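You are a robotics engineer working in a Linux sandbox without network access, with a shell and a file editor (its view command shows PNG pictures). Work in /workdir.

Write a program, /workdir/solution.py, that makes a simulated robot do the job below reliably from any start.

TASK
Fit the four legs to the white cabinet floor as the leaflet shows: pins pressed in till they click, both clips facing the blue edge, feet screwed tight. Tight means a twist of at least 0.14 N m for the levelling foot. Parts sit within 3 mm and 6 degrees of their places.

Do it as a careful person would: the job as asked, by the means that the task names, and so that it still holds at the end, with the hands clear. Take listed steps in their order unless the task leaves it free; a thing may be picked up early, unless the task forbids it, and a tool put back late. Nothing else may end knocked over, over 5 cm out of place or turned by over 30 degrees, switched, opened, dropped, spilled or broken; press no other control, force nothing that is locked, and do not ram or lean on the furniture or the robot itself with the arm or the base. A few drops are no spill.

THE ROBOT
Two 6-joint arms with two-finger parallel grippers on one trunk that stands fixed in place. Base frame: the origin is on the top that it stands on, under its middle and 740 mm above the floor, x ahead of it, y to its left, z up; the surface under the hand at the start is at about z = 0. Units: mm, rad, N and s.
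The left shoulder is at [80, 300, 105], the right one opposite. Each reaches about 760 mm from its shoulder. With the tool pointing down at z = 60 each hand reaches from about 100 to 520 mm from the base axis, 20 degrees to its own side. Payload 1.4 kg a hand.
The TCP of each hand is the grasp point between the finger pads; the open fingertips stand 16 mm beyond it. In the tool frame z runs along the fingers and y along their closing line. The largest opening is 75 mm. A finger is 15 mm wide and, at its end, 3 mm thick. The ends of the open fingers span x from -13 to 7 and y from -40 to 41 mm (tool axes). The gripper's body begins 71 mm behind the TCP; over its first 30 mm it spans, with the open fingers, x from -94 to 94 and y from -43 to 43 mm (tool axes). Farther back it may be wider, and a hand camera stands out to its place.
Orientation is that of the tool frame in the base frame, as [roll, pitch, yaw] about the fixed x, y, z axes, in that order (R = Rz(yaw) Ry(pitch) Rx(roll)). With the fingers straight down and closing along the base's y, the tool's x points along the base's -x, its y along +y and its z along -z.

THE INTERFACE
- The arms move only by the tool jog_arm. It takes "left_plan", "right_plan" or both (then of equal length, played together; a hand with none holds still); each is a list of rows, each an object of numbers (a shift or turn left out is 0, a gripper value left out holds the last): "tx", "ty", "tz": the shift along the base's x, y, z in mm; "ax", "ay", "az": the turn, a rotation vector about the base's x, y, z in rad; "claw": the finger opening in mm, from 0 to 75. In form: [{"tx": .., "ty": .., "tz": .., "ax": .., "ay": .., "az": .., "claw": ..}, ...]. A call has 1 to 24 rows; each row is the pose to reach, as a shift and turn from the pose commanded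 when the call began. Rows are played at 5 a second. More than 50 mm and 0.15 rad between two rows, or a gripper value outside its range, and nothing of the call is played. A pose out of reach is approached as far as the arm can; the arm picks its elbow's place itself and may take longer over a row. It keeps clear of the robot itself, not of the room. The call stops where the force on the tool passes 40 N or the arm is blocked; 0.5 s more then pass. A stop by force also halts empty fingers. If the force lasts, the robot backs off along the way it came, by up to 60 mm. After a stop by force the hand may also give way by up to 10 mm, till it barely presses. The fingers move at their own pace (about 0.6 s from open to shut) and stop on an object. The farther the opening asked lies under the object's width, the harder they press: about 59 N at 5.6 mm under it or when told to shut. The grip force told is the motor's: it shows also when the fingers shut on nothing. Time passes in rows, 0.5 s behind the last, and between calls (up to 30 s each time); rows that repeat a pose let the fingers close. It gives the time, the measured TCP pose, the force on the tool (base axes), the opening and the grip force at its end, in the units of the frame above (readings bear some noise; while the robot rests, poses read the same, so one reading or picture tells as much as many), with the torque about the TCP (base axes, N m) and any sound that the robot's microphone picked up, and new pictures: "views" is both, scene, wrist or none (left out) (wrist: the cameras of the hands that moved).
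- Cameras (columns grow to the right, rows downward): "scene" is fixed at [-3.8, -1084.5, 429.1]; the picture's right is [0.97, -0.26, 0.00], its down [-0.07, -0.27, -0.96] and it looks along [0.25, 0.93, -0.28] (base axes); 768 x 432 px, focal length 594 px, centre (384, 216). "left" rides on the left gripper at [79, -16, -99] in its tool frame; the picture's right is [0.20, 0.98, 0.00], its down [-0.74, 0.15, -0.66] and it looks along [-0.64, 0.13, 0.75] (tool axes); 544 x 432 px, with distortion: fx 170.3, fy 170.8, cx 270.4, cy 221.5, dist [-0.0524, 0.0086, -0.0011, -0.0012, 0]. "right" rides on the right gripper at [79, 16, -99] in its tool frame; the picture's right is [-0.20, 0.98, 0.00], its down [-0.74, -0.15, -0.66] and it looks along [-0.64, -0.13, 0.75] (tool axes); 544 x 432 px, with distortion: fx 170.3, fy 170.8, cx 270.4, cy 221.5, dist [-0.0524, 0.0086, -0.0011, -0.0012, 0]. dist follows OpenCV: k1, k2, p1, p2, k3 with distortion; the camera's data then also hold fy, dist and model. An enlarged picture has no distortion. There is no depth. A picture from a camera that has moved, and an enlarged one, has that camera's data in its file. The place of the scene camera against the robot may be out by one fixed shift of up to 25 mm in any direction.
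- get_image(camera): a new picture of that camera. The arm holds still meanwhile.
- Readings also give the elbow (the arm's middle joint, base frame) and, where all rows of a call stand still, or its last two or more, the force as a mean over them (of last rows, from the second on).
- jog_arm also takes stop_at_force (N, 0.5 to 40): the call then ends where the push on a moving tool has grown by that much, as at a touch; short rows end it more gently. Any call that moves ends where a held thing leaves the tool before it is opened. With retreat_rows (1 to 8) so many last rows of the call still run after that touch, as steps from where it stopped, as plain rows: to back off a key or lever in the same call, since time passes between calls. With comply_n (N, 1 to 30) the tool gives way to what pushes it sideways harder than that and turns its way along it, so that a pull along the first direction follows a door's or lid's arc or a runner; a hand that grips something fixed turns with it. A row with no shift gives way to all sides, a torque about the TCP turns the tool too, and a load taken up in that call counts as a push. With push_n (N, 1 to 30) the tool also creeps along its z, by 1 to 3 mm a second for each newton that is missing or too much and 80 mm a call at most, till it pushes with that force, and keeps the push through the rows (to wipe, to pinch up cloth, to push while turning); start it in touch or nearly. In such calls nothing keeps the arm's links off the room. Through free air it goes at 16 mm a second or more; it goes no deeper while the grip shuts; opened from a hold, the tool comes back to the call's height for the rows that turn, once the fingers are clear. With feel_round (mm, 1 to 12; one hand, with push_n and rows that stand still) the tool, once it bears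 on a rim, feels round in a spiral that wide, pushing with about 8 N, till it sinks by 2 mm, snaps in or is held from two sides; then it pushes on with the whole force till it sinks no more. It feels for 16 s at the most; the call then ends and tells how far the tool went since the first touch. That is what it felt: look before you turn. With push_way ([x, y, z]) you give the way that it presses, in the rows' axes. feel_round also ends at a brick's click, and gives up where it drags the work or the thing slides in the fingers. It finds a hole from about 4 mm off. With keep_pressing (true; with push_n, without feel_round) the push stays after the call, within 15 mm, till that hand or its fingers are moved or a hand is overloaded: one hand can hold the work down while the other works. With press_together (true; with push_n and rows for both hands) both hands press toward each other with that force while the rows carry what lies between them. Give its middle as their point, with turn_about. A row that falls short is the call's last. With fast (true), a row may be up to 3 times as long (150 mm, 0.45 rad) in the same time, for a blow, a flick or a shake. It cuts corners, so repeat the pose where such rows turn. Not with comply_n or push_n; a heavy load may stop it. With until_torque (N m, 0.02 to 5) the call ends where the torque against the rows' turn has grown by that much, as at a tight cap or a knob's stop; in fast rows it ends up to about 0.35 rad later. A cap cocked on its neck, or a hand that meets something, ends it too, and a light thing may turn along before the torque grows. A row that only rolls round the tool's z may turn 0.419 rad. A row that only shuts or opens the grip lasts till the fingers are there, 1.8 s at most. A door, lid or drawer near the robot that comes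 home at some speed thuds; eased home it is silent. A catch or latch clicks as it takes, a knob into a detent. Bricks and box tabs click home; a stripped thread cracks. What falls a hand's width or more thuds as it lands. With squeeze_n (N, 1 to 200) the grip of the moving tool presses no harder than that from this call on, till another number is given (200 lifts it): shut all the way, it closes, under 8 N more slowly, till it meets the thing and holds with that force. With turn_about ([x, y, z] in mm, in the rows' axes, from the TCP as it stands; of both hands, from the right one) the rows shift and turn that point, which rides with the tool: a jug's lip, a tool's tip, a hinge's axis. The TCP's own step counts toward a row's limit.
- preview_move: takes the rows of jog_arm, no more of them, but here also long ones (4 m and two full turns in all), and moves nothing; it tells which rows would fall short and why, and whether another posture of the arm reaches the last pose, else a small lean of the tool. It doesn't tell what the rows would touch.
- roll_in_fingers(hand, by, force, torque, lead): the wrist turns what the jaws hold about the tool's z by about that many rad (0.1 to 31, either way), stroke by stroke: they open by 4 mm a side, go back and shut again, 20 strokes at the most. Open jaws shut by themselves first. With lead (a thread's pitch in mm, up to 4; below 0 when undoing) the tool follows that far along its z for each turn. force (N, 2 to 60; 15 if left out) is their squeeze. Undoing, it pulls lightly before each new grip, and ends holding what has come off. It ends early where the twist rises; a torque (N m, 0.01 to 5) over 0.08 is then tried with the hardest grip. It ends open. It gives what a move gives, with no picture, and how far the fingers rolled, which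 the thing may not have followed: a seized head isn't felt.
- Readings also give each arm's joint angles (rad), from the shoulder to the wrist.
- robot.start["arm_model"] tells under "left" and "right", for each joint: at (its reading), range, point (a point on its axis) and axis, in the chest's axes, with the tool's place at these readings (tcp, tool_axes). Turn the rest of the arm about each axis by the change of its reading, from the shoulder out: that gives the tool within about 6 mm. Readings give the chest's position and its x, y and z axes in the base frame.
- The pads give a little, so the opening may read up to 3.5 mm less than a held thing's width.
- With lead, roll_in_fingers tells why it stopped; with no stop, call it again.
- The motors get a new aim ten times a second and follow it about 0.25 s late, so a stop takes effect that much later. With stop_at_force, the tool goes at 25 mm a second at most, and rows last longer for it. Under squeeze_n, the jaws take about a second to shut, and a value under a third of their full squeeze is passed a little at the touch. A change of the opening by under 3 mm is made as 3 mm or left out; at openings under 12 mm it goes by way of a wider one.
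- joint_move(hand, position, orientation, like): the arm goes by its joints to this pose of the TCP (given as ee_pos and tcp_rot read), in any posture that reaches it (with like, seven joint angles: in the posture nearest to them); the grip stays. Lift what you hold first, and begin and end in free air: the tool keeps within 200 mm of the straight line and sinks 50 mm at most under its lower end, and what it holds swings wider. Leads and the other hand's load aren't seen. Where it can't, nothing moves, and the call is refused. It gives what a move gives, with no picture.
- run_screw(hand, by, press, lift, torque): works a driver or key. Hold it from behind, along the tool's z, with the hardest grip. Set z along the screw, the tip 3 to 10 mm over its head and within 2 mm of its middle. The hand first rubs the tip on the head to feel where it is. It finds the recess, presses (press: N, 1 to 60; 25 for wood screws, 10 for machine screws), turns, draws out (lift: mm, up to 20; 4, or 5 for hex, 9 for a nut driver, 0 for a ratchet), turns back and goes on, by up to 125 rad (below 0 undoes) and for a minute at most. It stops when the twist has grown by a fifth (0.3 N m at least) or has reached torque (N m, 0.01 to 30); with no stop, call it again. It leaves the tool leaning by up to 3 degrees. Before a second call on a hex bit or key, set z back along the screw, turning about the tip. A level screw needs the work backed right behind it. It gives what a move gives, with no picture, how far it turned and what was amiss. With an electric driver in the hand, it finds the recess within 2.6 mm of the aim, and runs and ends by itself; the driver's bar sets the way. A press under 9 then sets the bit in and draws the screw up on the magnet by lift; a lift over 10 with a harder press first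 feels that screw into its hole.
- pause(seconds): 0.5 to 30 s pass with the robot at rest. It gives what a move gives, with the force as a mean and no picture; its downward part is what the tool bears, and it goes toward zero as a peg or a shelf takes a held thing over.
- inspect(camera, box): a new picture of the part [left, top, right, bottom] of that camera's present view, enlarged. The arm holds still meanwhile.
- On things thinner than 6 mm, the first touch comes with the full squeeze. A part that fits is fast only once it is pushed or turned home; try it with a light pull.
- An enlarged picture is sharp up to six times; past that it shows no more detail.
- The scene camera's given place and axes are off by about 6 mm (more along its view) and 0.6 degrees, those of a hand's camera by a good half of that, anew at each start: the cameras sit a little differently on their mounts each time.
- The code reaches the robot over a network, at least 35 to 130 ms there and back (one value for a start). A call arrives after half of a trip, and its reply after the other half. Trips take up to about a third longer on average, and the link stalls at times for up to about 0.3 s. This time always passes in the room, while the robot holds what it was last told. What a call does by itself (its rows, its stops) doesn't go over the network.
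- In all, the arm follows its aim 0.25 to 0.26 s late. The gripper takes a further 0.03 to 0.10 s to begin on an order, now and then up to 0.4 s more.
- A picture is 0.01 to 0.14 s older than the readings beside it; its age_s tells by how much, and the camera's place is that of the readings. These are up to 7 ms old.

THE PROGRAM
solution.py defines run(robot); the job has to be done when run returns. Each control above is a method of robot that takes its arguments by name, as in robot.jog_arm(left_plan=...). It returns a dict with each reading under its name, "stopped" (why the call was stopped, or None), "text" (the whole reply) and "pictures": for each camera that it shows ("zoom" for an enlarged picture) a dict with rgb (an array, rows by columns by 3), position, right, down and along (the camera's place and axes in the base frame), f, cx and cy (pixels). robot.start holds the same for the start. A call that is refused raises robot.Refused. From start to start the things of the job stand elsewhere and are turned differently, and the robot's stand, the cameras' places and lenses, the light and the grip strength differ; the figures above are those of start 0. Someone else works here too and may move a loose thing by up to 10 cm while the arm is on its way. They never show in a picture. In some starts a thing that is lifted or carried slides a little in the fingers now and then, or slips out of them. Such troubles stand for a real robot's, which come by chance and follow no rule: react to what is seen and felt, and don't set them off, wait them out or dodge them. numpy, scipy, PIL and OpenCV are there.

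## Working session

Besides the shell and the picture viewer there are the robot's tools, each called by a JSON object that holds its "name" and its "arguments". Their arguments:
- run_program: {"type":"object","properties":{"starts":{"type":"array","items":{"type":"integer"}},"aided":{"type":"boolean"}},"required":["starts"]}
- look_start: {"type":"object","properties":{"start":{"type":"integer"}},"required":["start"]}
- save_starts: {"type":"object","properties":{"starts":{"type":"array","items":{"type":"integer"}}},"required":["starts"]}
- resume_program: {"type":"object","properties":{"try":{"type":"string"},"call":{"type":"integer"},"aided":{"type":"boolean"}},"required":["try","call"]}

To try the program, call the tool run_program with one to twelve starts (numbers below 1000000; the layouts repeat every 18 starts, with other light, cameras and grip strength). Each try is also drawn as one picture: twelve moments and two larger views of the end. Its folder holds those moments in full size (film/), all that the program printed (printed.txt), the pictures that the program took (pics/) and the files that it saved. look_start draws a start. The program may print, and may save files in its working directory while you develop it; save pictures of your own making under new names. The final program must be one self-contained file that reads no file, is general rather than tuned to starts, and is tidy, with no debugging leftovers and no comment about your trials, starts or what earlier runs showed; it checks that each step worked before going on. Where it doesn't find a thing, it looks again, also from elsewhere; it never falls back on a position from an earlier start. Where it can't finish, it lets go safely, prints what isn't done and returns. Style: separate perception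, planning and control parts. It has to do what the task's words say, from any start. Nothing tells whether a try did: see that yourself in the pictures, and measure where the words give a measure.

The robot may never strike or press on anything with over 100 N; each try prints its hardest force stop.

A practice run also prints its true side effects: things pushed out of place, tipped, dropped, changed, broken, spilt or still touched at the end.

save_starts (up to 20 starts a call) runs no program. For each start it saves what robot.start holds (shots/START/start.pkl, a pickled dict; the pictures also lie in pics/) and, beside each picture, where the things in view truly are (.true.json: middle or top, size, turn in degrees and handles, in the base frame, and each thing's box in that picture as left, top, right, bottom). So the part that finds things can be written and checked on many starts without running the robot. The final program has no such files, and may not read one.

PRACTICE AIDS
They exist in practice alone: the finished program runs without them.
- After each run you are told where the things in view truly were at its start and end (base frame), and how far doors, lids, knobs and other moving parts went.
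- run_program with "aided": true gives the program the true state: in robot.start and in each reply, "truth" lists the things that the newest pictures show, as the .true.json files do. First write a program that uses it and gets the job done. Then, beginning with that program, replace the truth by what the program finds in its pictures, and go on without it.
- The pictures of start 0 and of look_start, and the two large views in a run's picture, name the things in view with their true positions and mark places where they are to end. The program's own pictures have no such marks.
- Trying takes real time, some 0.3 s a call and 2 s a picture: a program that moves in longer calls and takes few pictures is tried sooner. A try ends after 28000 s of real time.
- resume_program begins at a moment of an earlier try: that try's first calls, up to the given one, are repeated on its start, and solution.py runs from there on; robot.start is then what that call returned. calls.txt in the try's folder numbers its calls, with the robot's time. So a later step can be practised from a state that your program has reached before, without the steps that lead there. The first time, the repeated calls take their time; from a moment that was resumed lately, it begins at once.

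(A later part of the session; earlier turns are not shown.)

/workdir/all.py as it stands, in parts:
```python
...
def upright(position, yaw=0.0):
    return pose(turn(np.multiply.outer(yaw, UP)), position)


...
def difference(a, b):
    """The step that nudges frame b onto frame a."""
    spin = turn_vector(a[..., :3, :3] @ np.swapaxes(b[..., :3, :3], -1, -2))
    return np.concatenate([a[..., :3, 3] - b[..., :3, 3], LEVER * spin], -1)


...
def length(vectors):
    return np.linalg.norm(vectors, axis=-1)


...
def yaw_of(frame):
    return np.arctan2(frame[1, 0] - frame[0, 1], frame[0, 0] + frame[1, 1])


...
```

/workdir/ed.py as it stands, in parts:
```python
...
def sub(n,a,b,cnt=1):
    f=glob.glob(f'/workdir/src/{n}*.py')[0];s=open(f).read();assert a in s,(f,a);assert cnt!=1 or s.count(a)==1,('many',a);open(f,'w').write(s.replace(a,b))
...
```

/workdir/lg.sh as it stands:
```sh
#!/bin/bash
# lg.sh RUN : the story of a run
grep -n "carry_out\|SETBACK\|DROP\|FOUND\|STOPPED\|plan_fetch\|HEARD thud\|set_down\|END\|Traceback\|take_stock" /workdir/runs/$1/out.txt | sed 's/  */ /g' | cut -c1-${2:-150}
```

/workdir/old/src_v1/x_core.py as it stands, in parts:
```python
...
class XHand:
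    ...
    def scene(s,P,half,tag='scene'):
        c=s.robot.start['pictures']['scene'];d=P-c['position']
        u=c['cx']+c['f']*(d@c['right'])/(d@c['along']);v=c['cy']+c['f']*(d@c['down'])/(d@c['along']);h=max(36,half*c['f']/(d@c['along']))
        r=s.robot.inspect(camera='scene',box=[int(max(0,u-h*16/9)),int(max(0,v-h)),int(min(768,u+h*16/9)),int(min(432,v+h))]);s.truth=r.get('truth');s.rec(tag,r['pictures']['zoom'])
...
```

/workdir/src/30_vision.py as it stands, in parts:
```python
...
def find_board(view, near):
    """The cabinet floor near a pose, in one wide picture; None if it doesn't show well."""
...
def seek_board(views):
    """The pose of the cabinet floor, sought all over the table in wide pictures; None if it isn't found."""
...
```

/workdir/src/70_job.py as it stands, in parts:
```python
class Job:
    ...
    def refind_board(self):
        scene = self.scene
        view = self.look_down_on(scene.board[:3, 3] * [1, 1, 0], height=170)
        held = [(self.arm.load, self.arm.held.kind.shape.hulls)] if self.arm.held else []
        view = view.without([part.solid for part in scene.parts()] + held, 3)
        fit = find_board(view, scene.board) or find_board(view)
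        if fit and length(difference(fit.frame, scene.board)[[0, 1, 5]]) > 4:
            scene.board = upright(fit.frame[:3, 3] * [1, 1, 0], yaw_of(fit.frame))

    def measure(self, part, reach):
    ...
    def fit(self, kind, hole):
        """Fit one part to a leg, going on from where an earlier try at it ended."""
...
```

```bash
cd /workdir && cat src/20_shapes.py; cat ed.py; cat tools.py
```

```text
# ======================================================================================
# Shapes of the things and of the hand
# ======================================================================================

BOARD_HALF, BOARD_TOP, BLUE_FROM, HOLE_RADIUS = 135.0, 18.0, -124.25, 10.5
HOLES = np.array([[-85.0, -85, 0], [-85, 85, 0], [85, -85, 0], [85, 85, 0]])  # the first two at the blue edge
GREEN, WHITE, GREY, DARK, BLUE, YELLOW, OTHER = (1 << bit for bit in range(7))


def ring(radius, height, count=16):
    angle = np.arange(count) * 2 * np.pi / count
    return np.stack([radius * np.cos(angle), radius * np.sin(angle), np.full(count, float(height))], 1)


def lattice(*lines):
    return np.array(list(itertools.product(*map(np.atleast_1d, lines))), float)


def box_corners(low, high):
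    return lattice(*zip(low, high))


class Board:
    """The top of the cabinet floor; its blue edge lies toward -x."""

    patches = [(lattice((-112, -40, 40, 120), (-120, -40, 40, 120), BOARD_TOP), WHITE),
               (lattice(-130, np.linspace(-120, 120, 9), 16), BLUE),
               (np.vstack([lattice((-160, 165), (-80, 80), 0), lattice((-80, 80), (-160, 160), 0)]), GREEN | DARK)]
    hulls = [box_corners((-BOARD_HALF - 2, -BOARD_HALF, 0), (BOARD_HALF, BOARD_HALF, BOARD_TOP))]

    def __init__(self):
        along = np.linspace(-0.96, 0.96, 60)[:, None]
        middle, half = (BOARD_HALF + BLUE_FROM) / 2, (BOARD_HALF - BLUE_FROM) / 2
        sides = [((BLUE_FROM, 0), (0, BOARD_HALF), (-1, 0)), ((BOARD_HALF, 0), (0, BOARD_HALF), (1, 0)),
                 ((middle, BOARD_HALF), (half, 0), (0, 1)), ((middle, -BOARD_HALF), (half, 0), (0, -1))]
        points = [a + along * b for a, b, _ in sides] + [(hole + ring(HOLE_RADIUS, 0, 20))[:, :2] for hole in HOLES]
        darker = [np.tile(n, (60, 1)) for _, _, n in sides] + [-ring(1, 0, 20)[:, :2] for _ in HOLES]
        self.points = np.c_[np.vstack(points), np.full(sum(map(len, points)), BOARD_TOP)]
        self.darker = np.c_[np.vstack(darker), np.zeros(len(self.points))]
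        self.painted = (np.arange(len(self.points)) < 60) | (np.arange(len(self.points)) >= 240)

    def contours(self, eye):
        """Points on the edges that show from the eye, their tangents, and the way to the darker side."""
        shows = self.painted | (((eye - self.points) * self.darker).sum(1) < 0)
        return self.points[shows], np.cross(UP, self.darker[shows]), self.darker[shows]


class Hole:
    """One hole of the cabinet floor, about its own axis."""

    def contours(self, eye):
        out = ring(1, 0, 90)
        return out * HOLE_RADIUS + UP * BOARD_TOP, np.cross(UP, out), -out


class Leaflet:
    """The sheet that leans back behind the work, about the middle of its lower edge."""

    HALF, SLOPE = 210.0, 297.0 * np.array([np.sin(0.5), 0, np.cos(0.5)])
    patches = [(lattice(0, np.linspace(-200, 200, 6), 0) + SLOPE * 0.04, WHITE),
               (lattice(0, (-202, 202), 0) + SLOPE * 0.3, WHITE),
               (lattice(-9, np.linspace(-190, 190, 6), 0), GREEN),
               (lattice((0, 25), (-220, 220), 0), GREEN | DARK)]
    hulls = [lattice(0, (-HALF, HALF), 0).repeat(2, 0) + np.outer([0, 1, 0, 1], SLOPE)]

    def contours(self, eye):
        along, side = np.linspace(0.03, 0.97, 40)[:, None], np.array([0, self.HALF, 0])
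        points = np.vstack([side * (2 * along - 1), side + along * self.SLOPE, along * self.SLOPE - side])
        return (points, unit(np.repeat([side, self.SLOPE, self.SLOPE], 40, 0)),
                unit(np.repeat([-self.SLOPE, side, -side], 40, 0)))


class Turned:
    """A round part. Its section runs counter-clockwise in (radius, height); marks are changes of colour."""

    def __init__(self, section, marks=(), solids=(), plates=()):
        self.section = np.array(section, float)
        self.marks, self.solids, self.plates = marks, solids, plates
        self.radius, self.height = self.section.max(0)
        self.spacing = min(1.5, self.radius / 10)
        self.hulls = [np.vstack([ring(r, low), ring(r, high)]) for r, low, high in solids]
        self.hulls += [box_corners(*plate) for plate in plates]
        self.corners = np.vstack(self.hulls or [ring(self.radius, self.height)])
        filled = np.zeros((int(self.height * 8) + 9, int(self.radius * 8) + 9), np.uint8)
        cv2.fillPoly(filled, [np.round(self.section * 8 + 4).astype(np.int32)], 1)
        filled[:, :4] = filled[:, 4:5]
        self.filled = cv2.erode(filled, np.ones((3, 3), np.uint8)) > 0

    def contains(self, points):
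        r = np.clip(np.hypot(points[..., 0], points[..., 1]) * 8 + 4.5, 0, self.filled.shape[1] - 1).astype(int)
        z = np.clip(points[..., 2] * 8 + 4.5, 0, self.filled.shape[0] - 1).astype(int)
        inside = self.filled[z, r]
        for low, high in self.plates:
            inside |= ((points > np.add(low, 0.2)) & (points < np.subtract(high, 0.2))).all(-1)
        return inside

    def hides(self, points, eye):
        steps = np.r_[0.6:6:0.6, 6:max(self.height, 2 * self.radius) * 1.3:1.5]
        return self.contains(points[:, None] + unit(eye - points)[:, None] * steps[:, None]).any(1)

    def contours(self, eye):
        v, spacing = self.section, self.spacing
        run = np.roll(v, -1, 0) - v
        normal = unit(np.c_[run[:, 1], -run[:, 0]])
        far = np.hypot(eye[0], eye[1])
        points, tangents = [], []
        for i, (r, z) in enumerate(v):
            (nr, nz), (pr, pz) = normal[i], normal[i - 1]
            if r > 0:
                out = ring(1, 0, max(16, int(2 * np.pi * r / spacing)))
                toward = out @ eye - r
                faces, before = nr * toward + nz * (eye[2] - z) > 0, pr * toward + pz * (eye[2] - z) > 0
                keep = (faces != before) & (pr * nz - pz * nr > 0) | faces & before & (i in self.marks)
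                points.append(out[keep] * r + UP * z)
                tangents.append(np.cross(UP, out[keep]))
            graze = (r - nz * (eye[2] - z) / nr) / max(far, 1e-6) if nr > 0.2 else 2
            count = int(np.hypot(*run[i]) / spacing)
            if abs(graze) < 1 and count > 1:
                line = v[i] + run[i] * ((np.arange(count) + 0.5) / count)[:, None]
                for angle in bearing(eye) + np.arccos(graze) * np.array([-1, 1]):
                    frame = np.array([[np.cos(angle), np.sin(angle), 0], UP])
                    points.append(line @ frame)
                    tangents.append(np.tile(unit(run[i]) @ frame, (count, 1)))
        for low, high in self.plates[:1]:
            self._plate_outline(np.array(low, float), np.array(high, float), eye, spacing, points, tangents)
        points, tangents = np.vstack(points), np.vstack(tangents)
        shows = ~self.hides(points, eye)
        return points[shows], tangents[shows], np.zeros((shows.sum(), 3))

    @staticmethod
    def _plate_outline(low, high, eye, spacing, points, tangents):
        for axis, a, b in ((0, 1, 2), (1, 0, 2), (2, 0, 1)):
            for at_a, at_b in itertools.product((low, high), repeat=2):
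                faces = [eye[k] < low[k] if at is low else eye[k] > high[k] for k, at in ((a, at_a), (b, at_b))]
                if faces[0] != faces[1]:
                    line = np.arange(low[axis] + spacing, high[axis] - spacing / 2, spacing)
                    edge = np.zeros((len(line), 3))
                    edge[:, axis], edge[:, a], edge[:, b] = line, at_a[a], at_b[b]
                    points.append(edge)
                    tangents.append(np.tile(np.eye(3)[axis], (len(line), 1)))


class ClipPlate:
    """The plate of a clip without its ring."""

    def contours(self, eye):
        points, tangents, darker = CLIP.shape.contours(eye)
        keep = points[:, 0] < -CLIP.shape.radius - 2
        return points[keep], tangents[keep], darker[keep]


@dataclass(eq=False)
class Kind:
    """A kind of part. Heights are those of its lowest point, above the table."""
    name: str
    shape: Turned
    patches: list  # points of the standing part and around it, with the colours that they show
    colours: int
    tilts: tuple  # degrees, at which it comes to rest when it has fallen over
    holes: tuple  # the legs that get one
    width: float  # between the fingers
    hold: float  # where the pads take it, above its lowest point
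    clear: float  # as it just passes over the leg
    entry: float  # as it meets the mouth that it goes into
    seat: float  # when it is home
    top: float  # the opening that sets the fingertips on its top
    host: "Kind" = None
    rest: float = 0.0  # as it is laid out

    def bounds(self, margin):
        """Points around the part, however it is turned about its axis, a margin outside it."""
        radius = length(self.shape.corners[:, :2]).max() + margin
        return np.vstack([ring(radius, -margin / 2), ring(radius, self.shape.height + margin / 2)])

    def standing(self, places):
        """The part's pose as it stands at places of a surface, or in its rack."""
        return upright(places * [1, 1, 0] + UP * self.rest if self.rest else places)

    def resting(self, tilt):
        """The part's pose as it lies at a tilt, with its middle above the origin."""
        spin = turn([0, tilt, 0])
        return pose(spin, [-spin[0, 2] * self.shape.height / 2, 0, -(self.shape.corners @ spin[2]).min()])

    @property
    def heap(self):
        """Patches for the part as it lies any way round, about the place under its middle."""
        radius, far = self.shape.radius, np.hypot(self.shape.radius, self.shape.height / 2)
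        return [(np.vstack([ring(0.45 * radius, 0.8 * radius, 8), [0, 0, 0.8 * radius]]), self.colours),
                (ring(far + 6, 0, 12), (GREEN | WHITE | GREY | BLUE | OTHER) & ~self.colours)]


BOARD, HOLE, LEAFLET = Board(), Hole(), Leaflet()
SOCKET = Kind(
    "socket",
    Turned([(4.3, 0), (9, 0), (10, 1), (10, 11), (28, 11), (28, 15), (27, 16), (21.6, 16), (21.6, 34.1), (20.7, 35),
            (18.3, 35), (16.5, 33.2), (16.5, 16), (6, 16), (4.3, 14.3)],
           marks=range(5, 15), solids=[(10, 0, 11), (28, 11, 16), (21.6, 16, 35)]),
    [(np.vstack([ring(19, 35, 6), ring(25, 16, 6), ring(0, 25, 1)]), DARK), (ring(35, 0, 10), GREEN | WHITE)],
    colours=DARK, tilts=(31.5, 108.5, 180), holes=(0, 1, 2, 3),
    width=43.2, hold=28, clear=18, entry=18, seat=7, top=36)
PIN = Kind(
    "pin",
    Turned([(0, 0), (3, 0), (4, 1), (4, 14), (8, 14), (8, 28), (8.25, 29), (8.25, 42), (8, 43), (7, 44), (0, 44)],
           marks=(9,), solids=[(4, 0, 14), (8.25, 14, 44)]),
    [(lattice(0, 0, (20, 30, 40)), YELLOW), (ring(15, 40, 6), GREEN | WHITE | GREY | DARK | OTHER)],
    colours=YELLOW, tilts=(90,), holes=(0, 1, 2, 3),
    width=16.5, hold=38, clear=42, entry=23, seat=9, top=0, host=SOCKET, rest=5)
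TUBE = Kind(
    "tube",
    Turned([(12.4, 0), (15, 0), (16, 1), (16, 72.2), (16, 79), (15, 80), (13.6, 80), (12.4, 78.8), (12.4, 71.8)],
           marks=(3, 5, 6, 7, 8), solids=[(16, 0, 80)]),
    [(lattice(0, 0, (5, 25, 45, 60)), DARK), (ring(14, 79, 8), GREY), (ring(25, 0, 8), GREEN | WHITE)],
    colours=DARK, tilts=(90,), holes=(0, 1, 2, 3),
    width=32, hold=58, clear=53, entry=42, seat=23, top=26, host=SOCKET)
CLIP = Kind(
    "clip",
    Turned([(16.6, 0.8), (20.6, 0.8), (20.6, 13.1), (16.6, 13.1)], marks=(2, 3), solids=[(20.6, 0, 14)],
           plates=[((-30, -20.8, -0.2), (-26.3, 20.8, 13)), ((-26.3, -5.5, 0.8), (-19.5, 5.5, 13))]),
    [(ring(18.6, 12, 10), GREY | DARK), (ring(4, 0, 3), GREEN | WHITE), (ring(38, 0, 8), GREEN | WHITE)],
    colours=GREY | DARK, tilts=(-90,), holes=(0, 1),
    width=41.2, hold=11.5, clear=103, entry=102.2, seat=41.5, top=36, host=TUBE)
FOOT = Kind(
    "foot",
    Turned([(0, 0), (10, 0), (11.5, 1.5), (11.5, 26), (24.9, 26), (24.9, 37.1), (23.9, 38.1), (20, 38.1), (20, 38.5),
            (0, 38.5)], marks=(8,), solids=[(11.5, 0, 26), (25, 26, 38.5)]),
    [(ring(15, 38.5, 6), GREY | WHITE), (ring(24, 35, 8), DARK), (ring(33, 0, 8), GREEN | WHITE)],
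    colours=GREY | DARK, tilts=(61.5, 90, 180), holes=(0, 1, 2, 3),
    width=49.8, hold=31, clear=103, entry=103, seat=78.7, top=0, host=TUBE)
KINDS = (SOCKET, PIN, TUBE, CLIP, FOOT)  # in the leaflet's order

PIN_HEAD = Turned([(0, 15)] + [(8, 15)] + PIN.shape.section[5:].tolist(), marks=(5,))  # what shows of it in a hole
TUBE_OVER_CLIP = [np.vstack([ring(16, 32), ring(16, 80)])]
CLIP_FACE = 30.0  # from the ring's axis to the outside of its plate
CLIP_RING, CLIP_PLATE = Turned(CLIP.shape.section, CLIP.shape.marks), ClipPlate()
THREAD_START, THREAD_PITCH = 88.0, 3.0  # a foot's height as its thread takes, and its travel in a turn
RACK_RADIUS, RACK_TOP = 31.0, 20.0  # the pins' rack about each pin
RACK = [np.vstack([ring(RACK_RADIUS, 0), ring(RACK_RADIUS, RACK_TOP)])]
ARM_BASE = [box_corners((-38, -102, 0), (38, 102, 15)), np.vstack([ring(38, 0), ring(38, 70)])]

PAD = np.array([0.0, 0.0, 8.0])  # the middle between the finger pads, in the tool frame
FINGERTIPS = np.array([0.0, 0.0, 16.0])
# A finger by its sections in the tool frame: z, rear x, front x, thickness.
FINGER = np.array([[16, -6, 7, 3], [0, -15, 7, 6], [-20, -30, 8, 12], [-40, -56, 9, 20], [-55, -94, 10, 26],
                   [-71, -94, 10, 26]], float)


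def finger_sections(gap, side):
    return np.array([[(x, side * (gap / 2 + y), z) for x in (rear, front) for y in (0, thick)]
                     for z, rear, front, thick in FINGER])


def hand_hulls(gap):
    """Convex pieces of the hand as its own camera sees it, in the tool frame."""
    hulls = [box_corners((-94, -45, -101), (10, 45, -66)), box_corners((-74, -30, -170), (-14, 30, -101))]
    for cuts in (finger_sections(gap, -1), finger_sections(gap, 1)):
        hulls += [np.vstack(pair) for pair in zip(cuts, cuts[1:])]
    return hulls


def hand_cloud(gap, sign):
    """Balls (x, y, z, radius) in the tool frame that stand for the hand's surface."""
    points = [lattice(np.linspace(-94, 10, 6), np.linspace(-45, 45, 5), -66), lattice((-94, 10), (-45, 0, 45), -101)]
    for cuts in (finger_sections(gap, -1), finger_sections(gap, 1)):
        points += [np.linspace(a, b, 4, endpoint=False).reshape(-1, 3) for a, b in zip(cuts[:4], cuts[1:5])]
        points += [cuts[4], cuts[5]]
    points = np.vstack(points)
    balls = [(85, -16 * sign, -105, 19), (60, -10 * sign, -118, 16), (30, 0, -112, 18), (-44, 0, -130, 34),
             (-44, 0, -190, 62)]
    return np.vstack([np.c_[points, np.zeros(len(points))], balls])
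import glob
def sub(n,a,b,cnt=1):
    f=glob.glob(f'/workdir/src/{n}*.py')[0];s=open(f).read();assert a in s,(f,a);assert cnt!=1 or s.count(a)==1,('many',a);open(f,'w').write(s.replace(a,b))
def method(n,name,new):
    """replace a def (any indent) by new text"""
    import re
    f=glob.glob(f'/workdir/src/{n}*.py')[0];L=open(f).read().split('\n')
    i=[k for k,l in enumerate(L) if re.match(rf'\s*def {name}\(',l)];assert len(i)==1,(name,i);i=i[0];ind=len(L[i])-len(L[i].lstrip());j=i+1
    while j<len(L) and (not L[j].strip() or len(L[j])-len(L[j].lstrip())>ind): j+=1
    while not L[j-1].strip(): j-=1
    L[i:j]=new.strip('\n').split('\n') if new else [];open(f,'w').write('\n'.join(L))
import pickle,sys,time,glob,json
exec(compile(''.join(open(f).read() for f in sorted(glob.glob('/workdir/src/[1-9]*.py'))),'/workdir/all.py','exec'));open('/workdir/all.py','w').write(''.join(open(f).read() for f in sorted(glob.glob('/workdir/src/[1-9]*.py'))))
from mont import mont
np.set_printoptions(precision=2,suppress=True,linewidth=190,legacy='1.25')
NM={'socket':'leg socket','pin':'locking pin','tube':'leg tube','clip':'toe kick clip','foot':'levelling foot'}
def draw(view,items,label='',gain=1.6,up=1):
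    im=(255*(view.image/255)**(1/gain)).astype(np.uint8)[...,::-1].copy()
    im[view.hidden>0]=im[view.hidden>0]*[1,.85,.85]
    im=cv2.resize(im,None,fx=up,fy=up,interpolation=cv2.INTER_CUBIC)
    for shape,frame,col in items:
        for u in view.outline(shape,frame)[1]: cv2.circle(im,tuple(int(round(v*16)) for v in (u+.5)*up-.5),14,col,-1,cv2.LINE_AA,4)
    cv2.putText(im,label,(3,20),0,.6,(0,255,255),2);return im
def load(run): return [d for d in pickle.load(open(f'/workdir/runs/{run}/log.pkl','rb')) if isinstance(d,dict)]
def start_of(n): return pickle.load(open(f'/workdir/shots/{n%18}/start.pkl','rb'))
def stored(run,name='views'):
    f=open(glob.glob(f'/workdir/runs/{run}*')[0]+f'/{name}.pkl','rb');out=[]
    while True:
        try: x=pickle.load(f)
        except EOFError: return out
        out+=x if isinstance(x,list) else [x]
def zoomview(d):
    v=View.__new__(View);v.image=d['image'];v.size=np.array(v.image.shape[1::-1]);v.focal=d['focal'];v.centre=d['centre'];v.lens=np.zeros(5)
    v.hidden=np.unpackbits(d['hidden'])[:v.size.prod()].reshape(v.image.shape[:2]);v.camera=d['cam'];v.hand=d['hand'];return v
def restore(path):
    class U(pickle.Unpickler):
        def persistent_load(s,i):
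            a,b=i.split(':');return globals()[b] if a=='class' else next(k for k in KINDS if k.name==b)
    job=U(open(path,'rb')).load()
    return job
```

```bash
cd /workdir && python - <<'E'
from ed import *
sub('70',"fit = find_board(view, scene.board) or find_board(view)\n        if fit and length(difference(fit.frame, scene.board)[[0, 1, 5]]) > 4:\n            scene.board = upright(fit.frame[:3, 3] * [1, 1, 0], yaw_of(fit.frame))",
"fit = find_board(view, scene.board)\n        board = upright(fit.frame[:3, 3] * [1, 1, 0], yaw_of(fit.frame)) if fit else seek_board([view])\n        if board is not None and length(difference(board, scene.board)) > 4:\n            scene.board = board")
E
./lg.sh 028_start211 | tail -60
```

```text
55: take_stock [c38 t58 r123]
146: SETBACK there is no free way
155:carry_out fit socket 2 [c84 t121 r313]
157: plan_fetch (left socket@[284.6 250.9 0. ] lean0q0)
173: DROP socket [300.4 151.1 37.3]y48 tilt 0
175: SETBACK let go
182: take_stock [c96 t145 r371]
192: FOUND socket@[300.4 151.7 18. ] tilt 0 socket:[306, 149] z[18, 53] t0 y-46
193: plan_fetch (left socket@[300.4 151.7 18. ] lean0q0)
247:carry_out fit socket 1 [c136 t195 r480]
249: plan_fetch (left socket@[211. 262.9 0. ] lean0q0)
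268: DROP socket [246.2 202.2 52.3]y-19 tilt 34
270: SETBACK let go
277: take_stock [c151 t218 r525]
289: SETBACK there is no free way
293: SETBACK a place can't be looked at
314: SETBACK there is no free way
342: SETBACK there is no free way
346: SETBACK a place can't be looked at
362: SETBACK there is no free way
388: SETBACK there is no free way
440: SETBACK the left hand met something (left hand out of reach, approached as far as the arm can)
450: SETBACK there is no free way
464: SETBACK there is no free way
467: SETBACK there is no free way
470: SETBACK there is no free way
473: SETBACK there is no free way
475: NOT FOUND
476: plan_fetch (left socket@[199.7 354.1 0. ] lean0q0)
479: SETBACK there is no free way
484: NOT FOUND
485: plan_fetch (left socket@[199.7 354.1 0. ] lean0q0)
488: SETBACK there is no free way
493: NOT FOUND
494: plan_fetch (left socket@[199.7 354.1 0. ] lean0q0)
497: SETBACK there is no free way
502: NOT FOUND
503: plan_fetch (left socket@[199.7 354.1 0. ] lean0q0)
506: SETBACK there is no free way
511: NOT FOUND
512: plan_fetch (left socket@[199.7 354.1 0. ] lean0q0)
515: SETBACK there is no free way
520: NOT FOUND
521: plan_fetch (left socket@[199.7 354.1 0. ] lean0q0)
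524: SETBACK there is no free way
529: NOT FOUND
530: plan_fetch (left socket@[199.7 354.1 0. ] lean0q0)
533: SETBACK there is no free way
538: NOT FOUND
539: plan_fetch (left socket@[199.7 354.1 0. ] lean0q0)
542: SETBACK there is no free way
547: NOT FOUND
548: plan_fetch (left socket@[199.7 354.1 0. ] lean0q0)
551: SETBACK there is no free way
552: SETBACK there is no free way
554: SETBACK there is no free way
555:END 232 425.7 1150.16543507576 cpu 244.477369117 MB 175
```

```bash
cd /workdir && sed -n '130,152p;262,345p;425,480p' runs/028_start211/out.txt | sed 's/  */ /g' | cut -c1-170
```

```text
 examine pin [ 192. -212. 0.] [c74 t99 r256]
 v041 pin sup 0.56 n 94 at [ 191.4 -207.7 5.8] d [-0.6 4.3 0.8 -0.3 0.5 -0. ] 0.1s pin:[195, -208] z[5, 49] t0 y-90
 examine pin [ 192. -164. 0.] [c75 t99 r257]
 v042 pin sup 0.56 n 92 at [ 191.9 -161.1 4.5] d [-0.1 0.9 -0.5 0.1 -0.1 -0. ] 0.1s pin:[195, -162] z[5, 49] t0 y-90
 proposals clip 276,-140 -92,224 260,-240 44,24 16,56 48,-16 -92,108 -76,268 488,-64 196,-88 296,212 488,20 2.0s
 examine clip [ 276. -140. 0.] [c76 t99 r261]
 visit [ 276. -140. 0.] [c76 t99 r261]
 look_down_on [ 276. -140. 0.] [c76 t99 r261]
 ~6 [ 278.1 -140.4 124.7]y-60 miss [ 2.4 -0.2 -0.3 0.4 -0.2 0.2] push 0.0 F [-1. -1.1 -0.8] Tz -0.04 gap 75.0 
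 v043 wide [ 278.1 -140.4 124.7]y-60
 v044 clip sup 0.59 n 145 at [ 279.1 -139. -1. ] y-0 d [ 3.1 1. -1. -0.3 -0.1 -0. ] 0.1s clip:[277, -143] z[0, 14] t0 y-72
 v045 plate sup 0.73 n 46 at [ 279.2 -139.2 -0.9] y19 d [ 0.1 -0.2 0.1 0.3 -0.5 -1.2] 0.3s 
 examine clip [-92. 224. 0.] [c79 t104 r269]
 visit [-92. 224. 0.] [c79 t104 r269]
 ~12 [ 204. -419.5 201.4]y-40 miss [-1.2 2.6 1.5 -0.7 -0.3 0.1] push 0.0 F [0.9 0.3 0.8] Tz 0.03 gap 75.0 
 look_down_on [-92. 224. 0.] [c80 t107 r275]
 SETBACK there is no free way
 examine clip [ 260. -240. 0.] [c80 t107 r286]
 visit [ 260. -240. 0.] [c80 t107 r286]
 ~1 [206.5 421.7 197.2]y40 miss [ 1.1 -0.1 -2.8 -0.6 0.2 0.2] push 0.0 F [-1. -2. -2.2] Tz 0.04 gap 75.0 
 look_down_on [ 260. -240. 0.] [c81 t118 r303]
 ~8 [ 259.1 -238.7 123.2]y-60 miss [-0.6 1.3 -1.8 0.4 0. -0.4] push 0.0 F [ 0. -0.1 0.9] Tz -0.01 gap 75.0 
 v046 wide [ 259.1 -238.7 123.2]y-60
 ~4 [210.8 261.9 57. ]y0 miss [ 0. -0.9 -0. -0. -0.4 0.1] push 0.0 F [-0.7 -0.2 -0.6] Tz 0.03 gap 40.6 load z 19.8 
 put_on 1 [c146 t210 r505]
 enter 1 [c146 t210 r505]
 low_route [20, 24, 35, 36, 34] 0.3s
 ~6 [230. 207.5 71.7]y-19 miss [ 0.3 -2.1 -0.8 -0.3 0.3 -0.2] push 0.0 F [2. 0.1 0.5] Tz 0.04 gap 40.6 load z 34.5 
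 ~13 [227.1 209. 83.4]y-19 miss [-2.8 1.5 -0.2 0.3 0.4 0.3] push 0.0 F [ 0.3 -0.1 0.9] Tz -0.01 gap 40.6 load z 52.3 
 DROP socket [246.2 202.2 52.3]y-19 tilt 34
 fingers 55 -> 54.7 0.0N 
 SETBACK let go
 recover let go socket [c149 t216 r520]
 v065 wide [227.5 209.9 84.1]y-19
 TRUTH socket[246,217,19]t16y-138 tube[354,266,40]t0y-88 clip[277,-143,7]t0y-72 socket[206,353,18]t0y-81 tube[367,330,40]t0y-92 clip[257,-241,7]t0y-96 socket[368,-33,25]t
 begin_search socket [227.5 209.9 84.1] [c150 t216 r522]
 ~4 [208.4 216.1 113.7]y-19 miss [-0.3 -0.5 0.8 -0.3 -0. -0.3] push 0.0 F [ 0.3 1.2 -0.4] Tz -0.04 gap 54.7 
 fetch socket 1 [c151 t218 r525]
 take_stock [c151 t218 r525]
 visit [227.5 209.9 0. ] [c151 t218 r525]
 look_down_on [227.5 209.9 0. ] [c151 t218 r525]
 ~8 [228.5 209.4 125.5]y60 miss [ 1.1 -0.5 0.5 0.3 0.2 -0.3] push 0.0 F [2. 0.1 0.9] Tz -0.05 gap 54.7 
 v066 wide [228.5 209.4 125.5]y60
 proposals socket 240,224 -112,316 -8,312 -56,340 204,156 0.2s
 examine socket [240. 224. 0.] [c153 t222 r533]
 v067 socket sup 0.18 n 120 at [240.8 227. 4.2] t36/-85 d [ 0.8 -4.1 -1. 4.2 2.7 1.6] 2.7s socket:[246, 217] z[-8, 46] t16 y-138
 v068 socket sup 0.20 n 135 at [241. 219. 1.2] d [ 1. -3. 1.2 -0.1 0. 0. ] 0.2s socket:[246, 217] z[-8, 46] t16 y-138
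 examine socket [-112. 316. 0.] [c154 t222 r537]
 visit [-112. 316. 0.] [c154 t222 r537]
 look_down_on [-112. 316. 0.] [c154 t222 r537]
 SETBACK there is no free way
 examine socket [ -8. 312. 0.] [c154 t222 r545]
 visit [ -8. 312. 0.] [c154 t222 r545]
 look_down_on [ -8. 312. 0.] [c154 t222 r545]
 SETBACK a place can't be looked at
 examine socket [-56. 340. 0.] [c154 t222 r545]
 visit [-56. 340. 0.] [c154 t222 r545]
 look_down_on [-56. 340. 0.] [c154 t222 r545]
 ~26 [-54.5 340.7 126. ]y100 miss [ 1.4 0.8 1. -0.1 -0. -0. ] push 0.0 F [-1.1 1.2 0.5] Tz -0.01 gap 54.7 
 v069 wide [-54.5 340.7 126. ]y100
 examine socket [204. 156. 18.] [c157 t240 r574]
 visit [204. 156. 18.] [c157 t240 r574]
 look_down_on [204. 156. 18.] [c157 t240 r574]
 ~28 [202.9 154.9 125.3]y60 miss [-1. -1.2 0.3 0.3 0.1 0.2] push 0.0 F [2.2 0. 0.6] Tz -0.05 gap 54.7 
 v070 wide [202.9 154.9 125.3]y60
 v071 socket sup 0.11 n 24 at [185.1 145.9 48.4] t108/51 d [-12.2 4.7 -1.2 -0.6 -0.9 1.7] 3.5s socket:[246, 217] z[-8, 46] t16 y-138
 v072 socket sup 0.04 n 28 at [207.3 162.7 18.5] d [-0.7 8.7 0.5 -0. -0. -0. ] 0.3s socket:[246, 217] z[-8, 46] t16 y-138
 visit [255. 290. 0.] [c161 t247 r593]
 look_down_on [255. 290. 0.] [c161 t247 r593]
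 ~5 [251.9 270.1 128.2]y80 miss [ 0.8 1.8 3.2 0. -0.2 -0.1] push 0.0 F [0.7 0.3 1.8] Tz -0.03 gap 54.7 
 v073 wide [251.9 270.1 128.2]y80
 proposals socket 240,228 -88,168 -28,412 108,380 208,144 0.8s
 examine socket [-88. 168. 0.] [c163 t252 r602]
 visit [-88. 168. 0.] [c163 t252 r602]
 look_down_on [-88. 168. 0.] [c163 t252 r602]
 SETBACK there is no free way
 examine socket [-28. 412. 0.] [c163 t252 r611]
 visit [-28. 412. 0.] [c163 t252 r611]
 look_down_on [-28. 412. 0.] [c163 t252 r611]
 ~20 [-28. 409.4 123.1]y80 miss [-0.1 -2.5 -1.9 -0. 0.1 0.4] push 0.0 F [ 0.7 0.3 -0.6] Tz 0.05 gap 54.7 
 v074 wide [-28. 409.4 123.1]y80
 v075 socket sup 0.34 n 166 at [ -6.8 443.6 32.2] t112/-90 d [13.2 -1. 0.6 3.5 1.5 1. ] 2.8s socket:[206, 353] z[0, 35] t0 y-81
 v076 socket sup 0.03 n 19 at [-17.1 439.2 0. ] d [ 2.9 11.2 0. -0. -0. -0. ] 0.3s socket:[206, 353] z[0, 35] t0 y-81
 examine socket [108. 380. 0.] [c166 t264 r628]
 v077 socket sup 0.11 n 20 at [ 82.5 373.3 30.9] t113/34 d [-11.9 14.8 -0.7 -3. 3.9 -0.7] 3.1s socket:[206, 353] z[0, 35] t0 y-81
 v078 socket sup 0.01 n 6 at [118.9 355.5 -0. ] d [ 10.9 -12.5 -0. -0. 0. 0. ] 0.2s socket:[206, 353] z[0, 35] t0 y-81
 examine socket [208. 144. 18.] [c167 t264 r635]
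 visit [208. 144. 18.] [c167 t264 r635]
 look_down_on [208. 144. 18.] [c167 t264 r635]
 ~25 [210.3 144.7 125.1]y40 miss [ 2.4 0.7 0.1 -0.5 -0. -0.2] push 0.0 F [-0.1 0.5 0.4] Tz -0.01 gap 54.7 
 v079 wide [210.3 144.7 125.1]y40
 v080 socket sup 0.11 n 22 at [182.2 147.6 48.1] t107/48 d [-5.1 10.3 -1.5 0.8 -1.6 -2.2] 2.2s socket:[246, 217] z[-8, 46] t16 y-138
 v081 socket sup 0.04 n 30 at [189. 161.4 16.8] d [-9. 11.4 -1.2 0. -0.5 -0. ] 0.2s socket:[246, 217] z[-8, 46] t16 y-138
 visit [135. 290. 0.] [c171 t277 r651]
 ~12 [203.7 421.2 198.3]y40 miss [-1.7 -0.6 -1.6 0.4 0.3 0.2] push 0.0 F [ 0.8 -0.1 0. ] Tz -0.02 gap 54.7 
 look_down_on [135. 290. 0.] [c172 t283 r657]
 ~21 [183.1 205.6 126.6]y120 miss [-0.7 0.5 1.7 0.2 -0.3 0.2] push 0.0 F [0. 1.5 1. ] Tz -0.03 gap 75.0 
 v082 wide [183.1 205.6 126.6]y120
 proposals socket 240,228 -80,140 108,356 348,404 -28,412 244,180 -80,192 132,16 388,292 0.6s
 examine socket [-80. 140. 0.] [c175 t291 r668]
 visit [-80. 140. 0.] [c175 t291 r668]
 ~21 [ 204.4 -424.7 200.6]y-40 miss [-0.8 -2.6 0.7 0. 0.1 0. ] push 0.0 F [ 0.2 -0.4 0.4] Tz 0.03 gap 75.0 
 look_down_on [-80. 140. 0.] [c177 t299 r679]
 SETBACK there is no free way
 examine socket [108. 356. 0.] [c177 t299 r692]
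 visit [108. 356. 0.] [c177 t299 r692]
 look_down_on [108. 356. 0.] [c177 t299 r692]
 visit [-76. 80. 0.] [c211 t396 r854]
 look_down_on [-76. 80. 0.] [c211 t396 r854]
 ~7 [ 16.8 155.5 149.9]y-140 miss [ 3. 0.1 -0. -0.3 -0.1 0.1] push 0.0 F [ 0.3 -1.2 0.9] Tz 0.03 gap 54.7 
 v106 wide [ 16.8 155.5 149.9]y-140
 examine socket [-60. 32. 0.] [c213 t400 r860]
 visit [-60. 32. 0.] [c213 t400 r860]
 look_down_on [-60. 32. 0.] [c213 t400 r860]
 ~14 [-38.1 147.7 150.6]y-100 miss [ 1.5 0.2 0.6 -0. 0.1 -0.4] push 0.0 F [ 1.8 -1.1 -0.3] Tz -0.05 gap 54.7 
 v107 wide [-38.1 147.7 150.6]y-100
 v108 socket sup 0.17 n 32 at [-18.2 40.1 32.7] t106/-124 d [14.3 12.5 1.1 -2. 0.9 1.3] 2.3s socket:[246, 217] z[-8, 46] t16 y-138
 v109 socket sup 0.07 n 37 at [-29.2 25.9 -0.4] d [12.8 11.9 -0.4 0.1 -0.2 -0. ] 0.2s socket:[246, 217] z[-8, 46] t16 y-138
 examine socket [ -92. -108. 0.] [c216 t404 r868]
 visit [ -92. -108. 0.] [c216 t404 r868]
 look_down_on [ -92. -108. 0.] [c216 t404 r868]
 ~15 [-117.1 91.6 190.6]y-106 miss [ 18.1 124.5 40.6 7.4 0.9 -46.2] push 0.0 F [ 0.6 0.3 -0.7] Tz -0.04 gap 54.7 left hand out of reach, approached as far as the arm can
 SETBACK the left hand met something (left hand out of reach, approached as far as the arm can)
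 examine socket [-80. -44. 0.] [c217 t408 r874]
 visit [-80. -44. 0.] [c217 t408 r874]
 look_down_on [-80. -44. 0.] [c217 t408 r874]
 ~6 [-137.3 60.1 151.6]y-60 miss [ 1.2 2.6 1.6 0.1 -0.4 0.3] push 0.0 F [ 0.4 0.7 -0.8] Tz 0.03 gap 54.7 
 v110 wide [-137.3 60.1 151.6]y-60
 v111 socket sup 0.07 n 12 at [-85.3 -15.4 29.7] t110/-76 d [ 3. 14.6 -2. 1.6 0.8 -1.2] 2.0s socket:[246, 217] z[-8, 46] t16 y-138
 v112 socket sup 0.02 n 14 at [-80.9 -34.5 -0.1] d [ 3.1 11.5 -0.1 -0. -0. -0. ] 0.2s socket:[246, 217] z[-8, 46] t16 y-138
 visit [135. 60. 0.] [c220 t411 r882]
 look_down_on [135. 60. 0.] [c220 t411 r882]
 SETBACK there is no free way
 proposals socket 248,228 -12,-44 108,356 -84,264 -28,412 232,184 188,-84 -88,-48 -80,212 1.5s
 examine socket [-84. 264. 0.] [c220 t411 r891]
 visit [-84. 264. 0.] [c220 t411 r891]
 look_down_on [-84. 264. 0.] [c220 t411 r891]
 ~8 [-84. 263. 127.1]y-120 miss [-0.1 -1.1 2.1 -0.2 0.5 0.1] push 0.0 F [ 1.4 -0.3 -1.4] Tz -0.02 gap 54.7 
 v113 wide [-84. 263. 127.1]y-120
 examine socket [-80. 212. 0.] [c222 t424 r907]
 visit [-80. 212. 0.] [c222 t424 r907]
 look_down_on [-80. 212. 0.] [c222 t424 r907]
 ~3 [-81.1 211.4 127. ]y-140 miss [-1.2 -0.6 1.9 0.1 0.2 0.1] push 0.0 F [ 0.3 0.6 -0.1] Tz 0.02 gap 54.7 
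 v114 wide [-81.1 211.4 127. ]y-140
 visit [375. 60. 0.] [c224 t426 r910]
 look_down_on [375. 60. 0.] [c224 t426 r910]
 SETBACK there is no free way
 proposals socket 248,228 -12,-44 108,356 -28,412 188,-84 232,184 -84,260 -88,-48 1.9s
 visit [ 255. -170. 0.] [c224 t426 r917]
 SETBACK there is no free way
 proposals socket 248,228 -12,-44 108,356 -28,412 188,-84 232,184 -84,260 -88,-48 1.6s
 visit [ 135. -170. 0.] [c224 t426 r927]
 SETBACK there is no free way
 proposals socket 248,228 -12,-44 108,356 -28,412 188,-84 232,184 -84,260 -88,-48 1.8s
 visit [ 375. -170. 0.] [c224 t426 r938]
 SETBACK there is no free way
 proposals socket 248,228 -12,-44 108,356 -28,412 188,-84 232,184 -84,260 -88,-48 1.7s
 NOT FOUND
 plan_fetch (left socket@[199.7 354.1 0. ] lean0q0)
 pick left socket@[199.7 354.1 0. ] lean0q0 [c224 t426 r949]
 look_down_on [199.7 354.1 0. ] [-0.1 -0.5 2.5 1.1 1.6 -1.6] [c224 t426 r949]
 SETBACK there is no free way
 recover there is no free way socket [c224 t426 r956]
```

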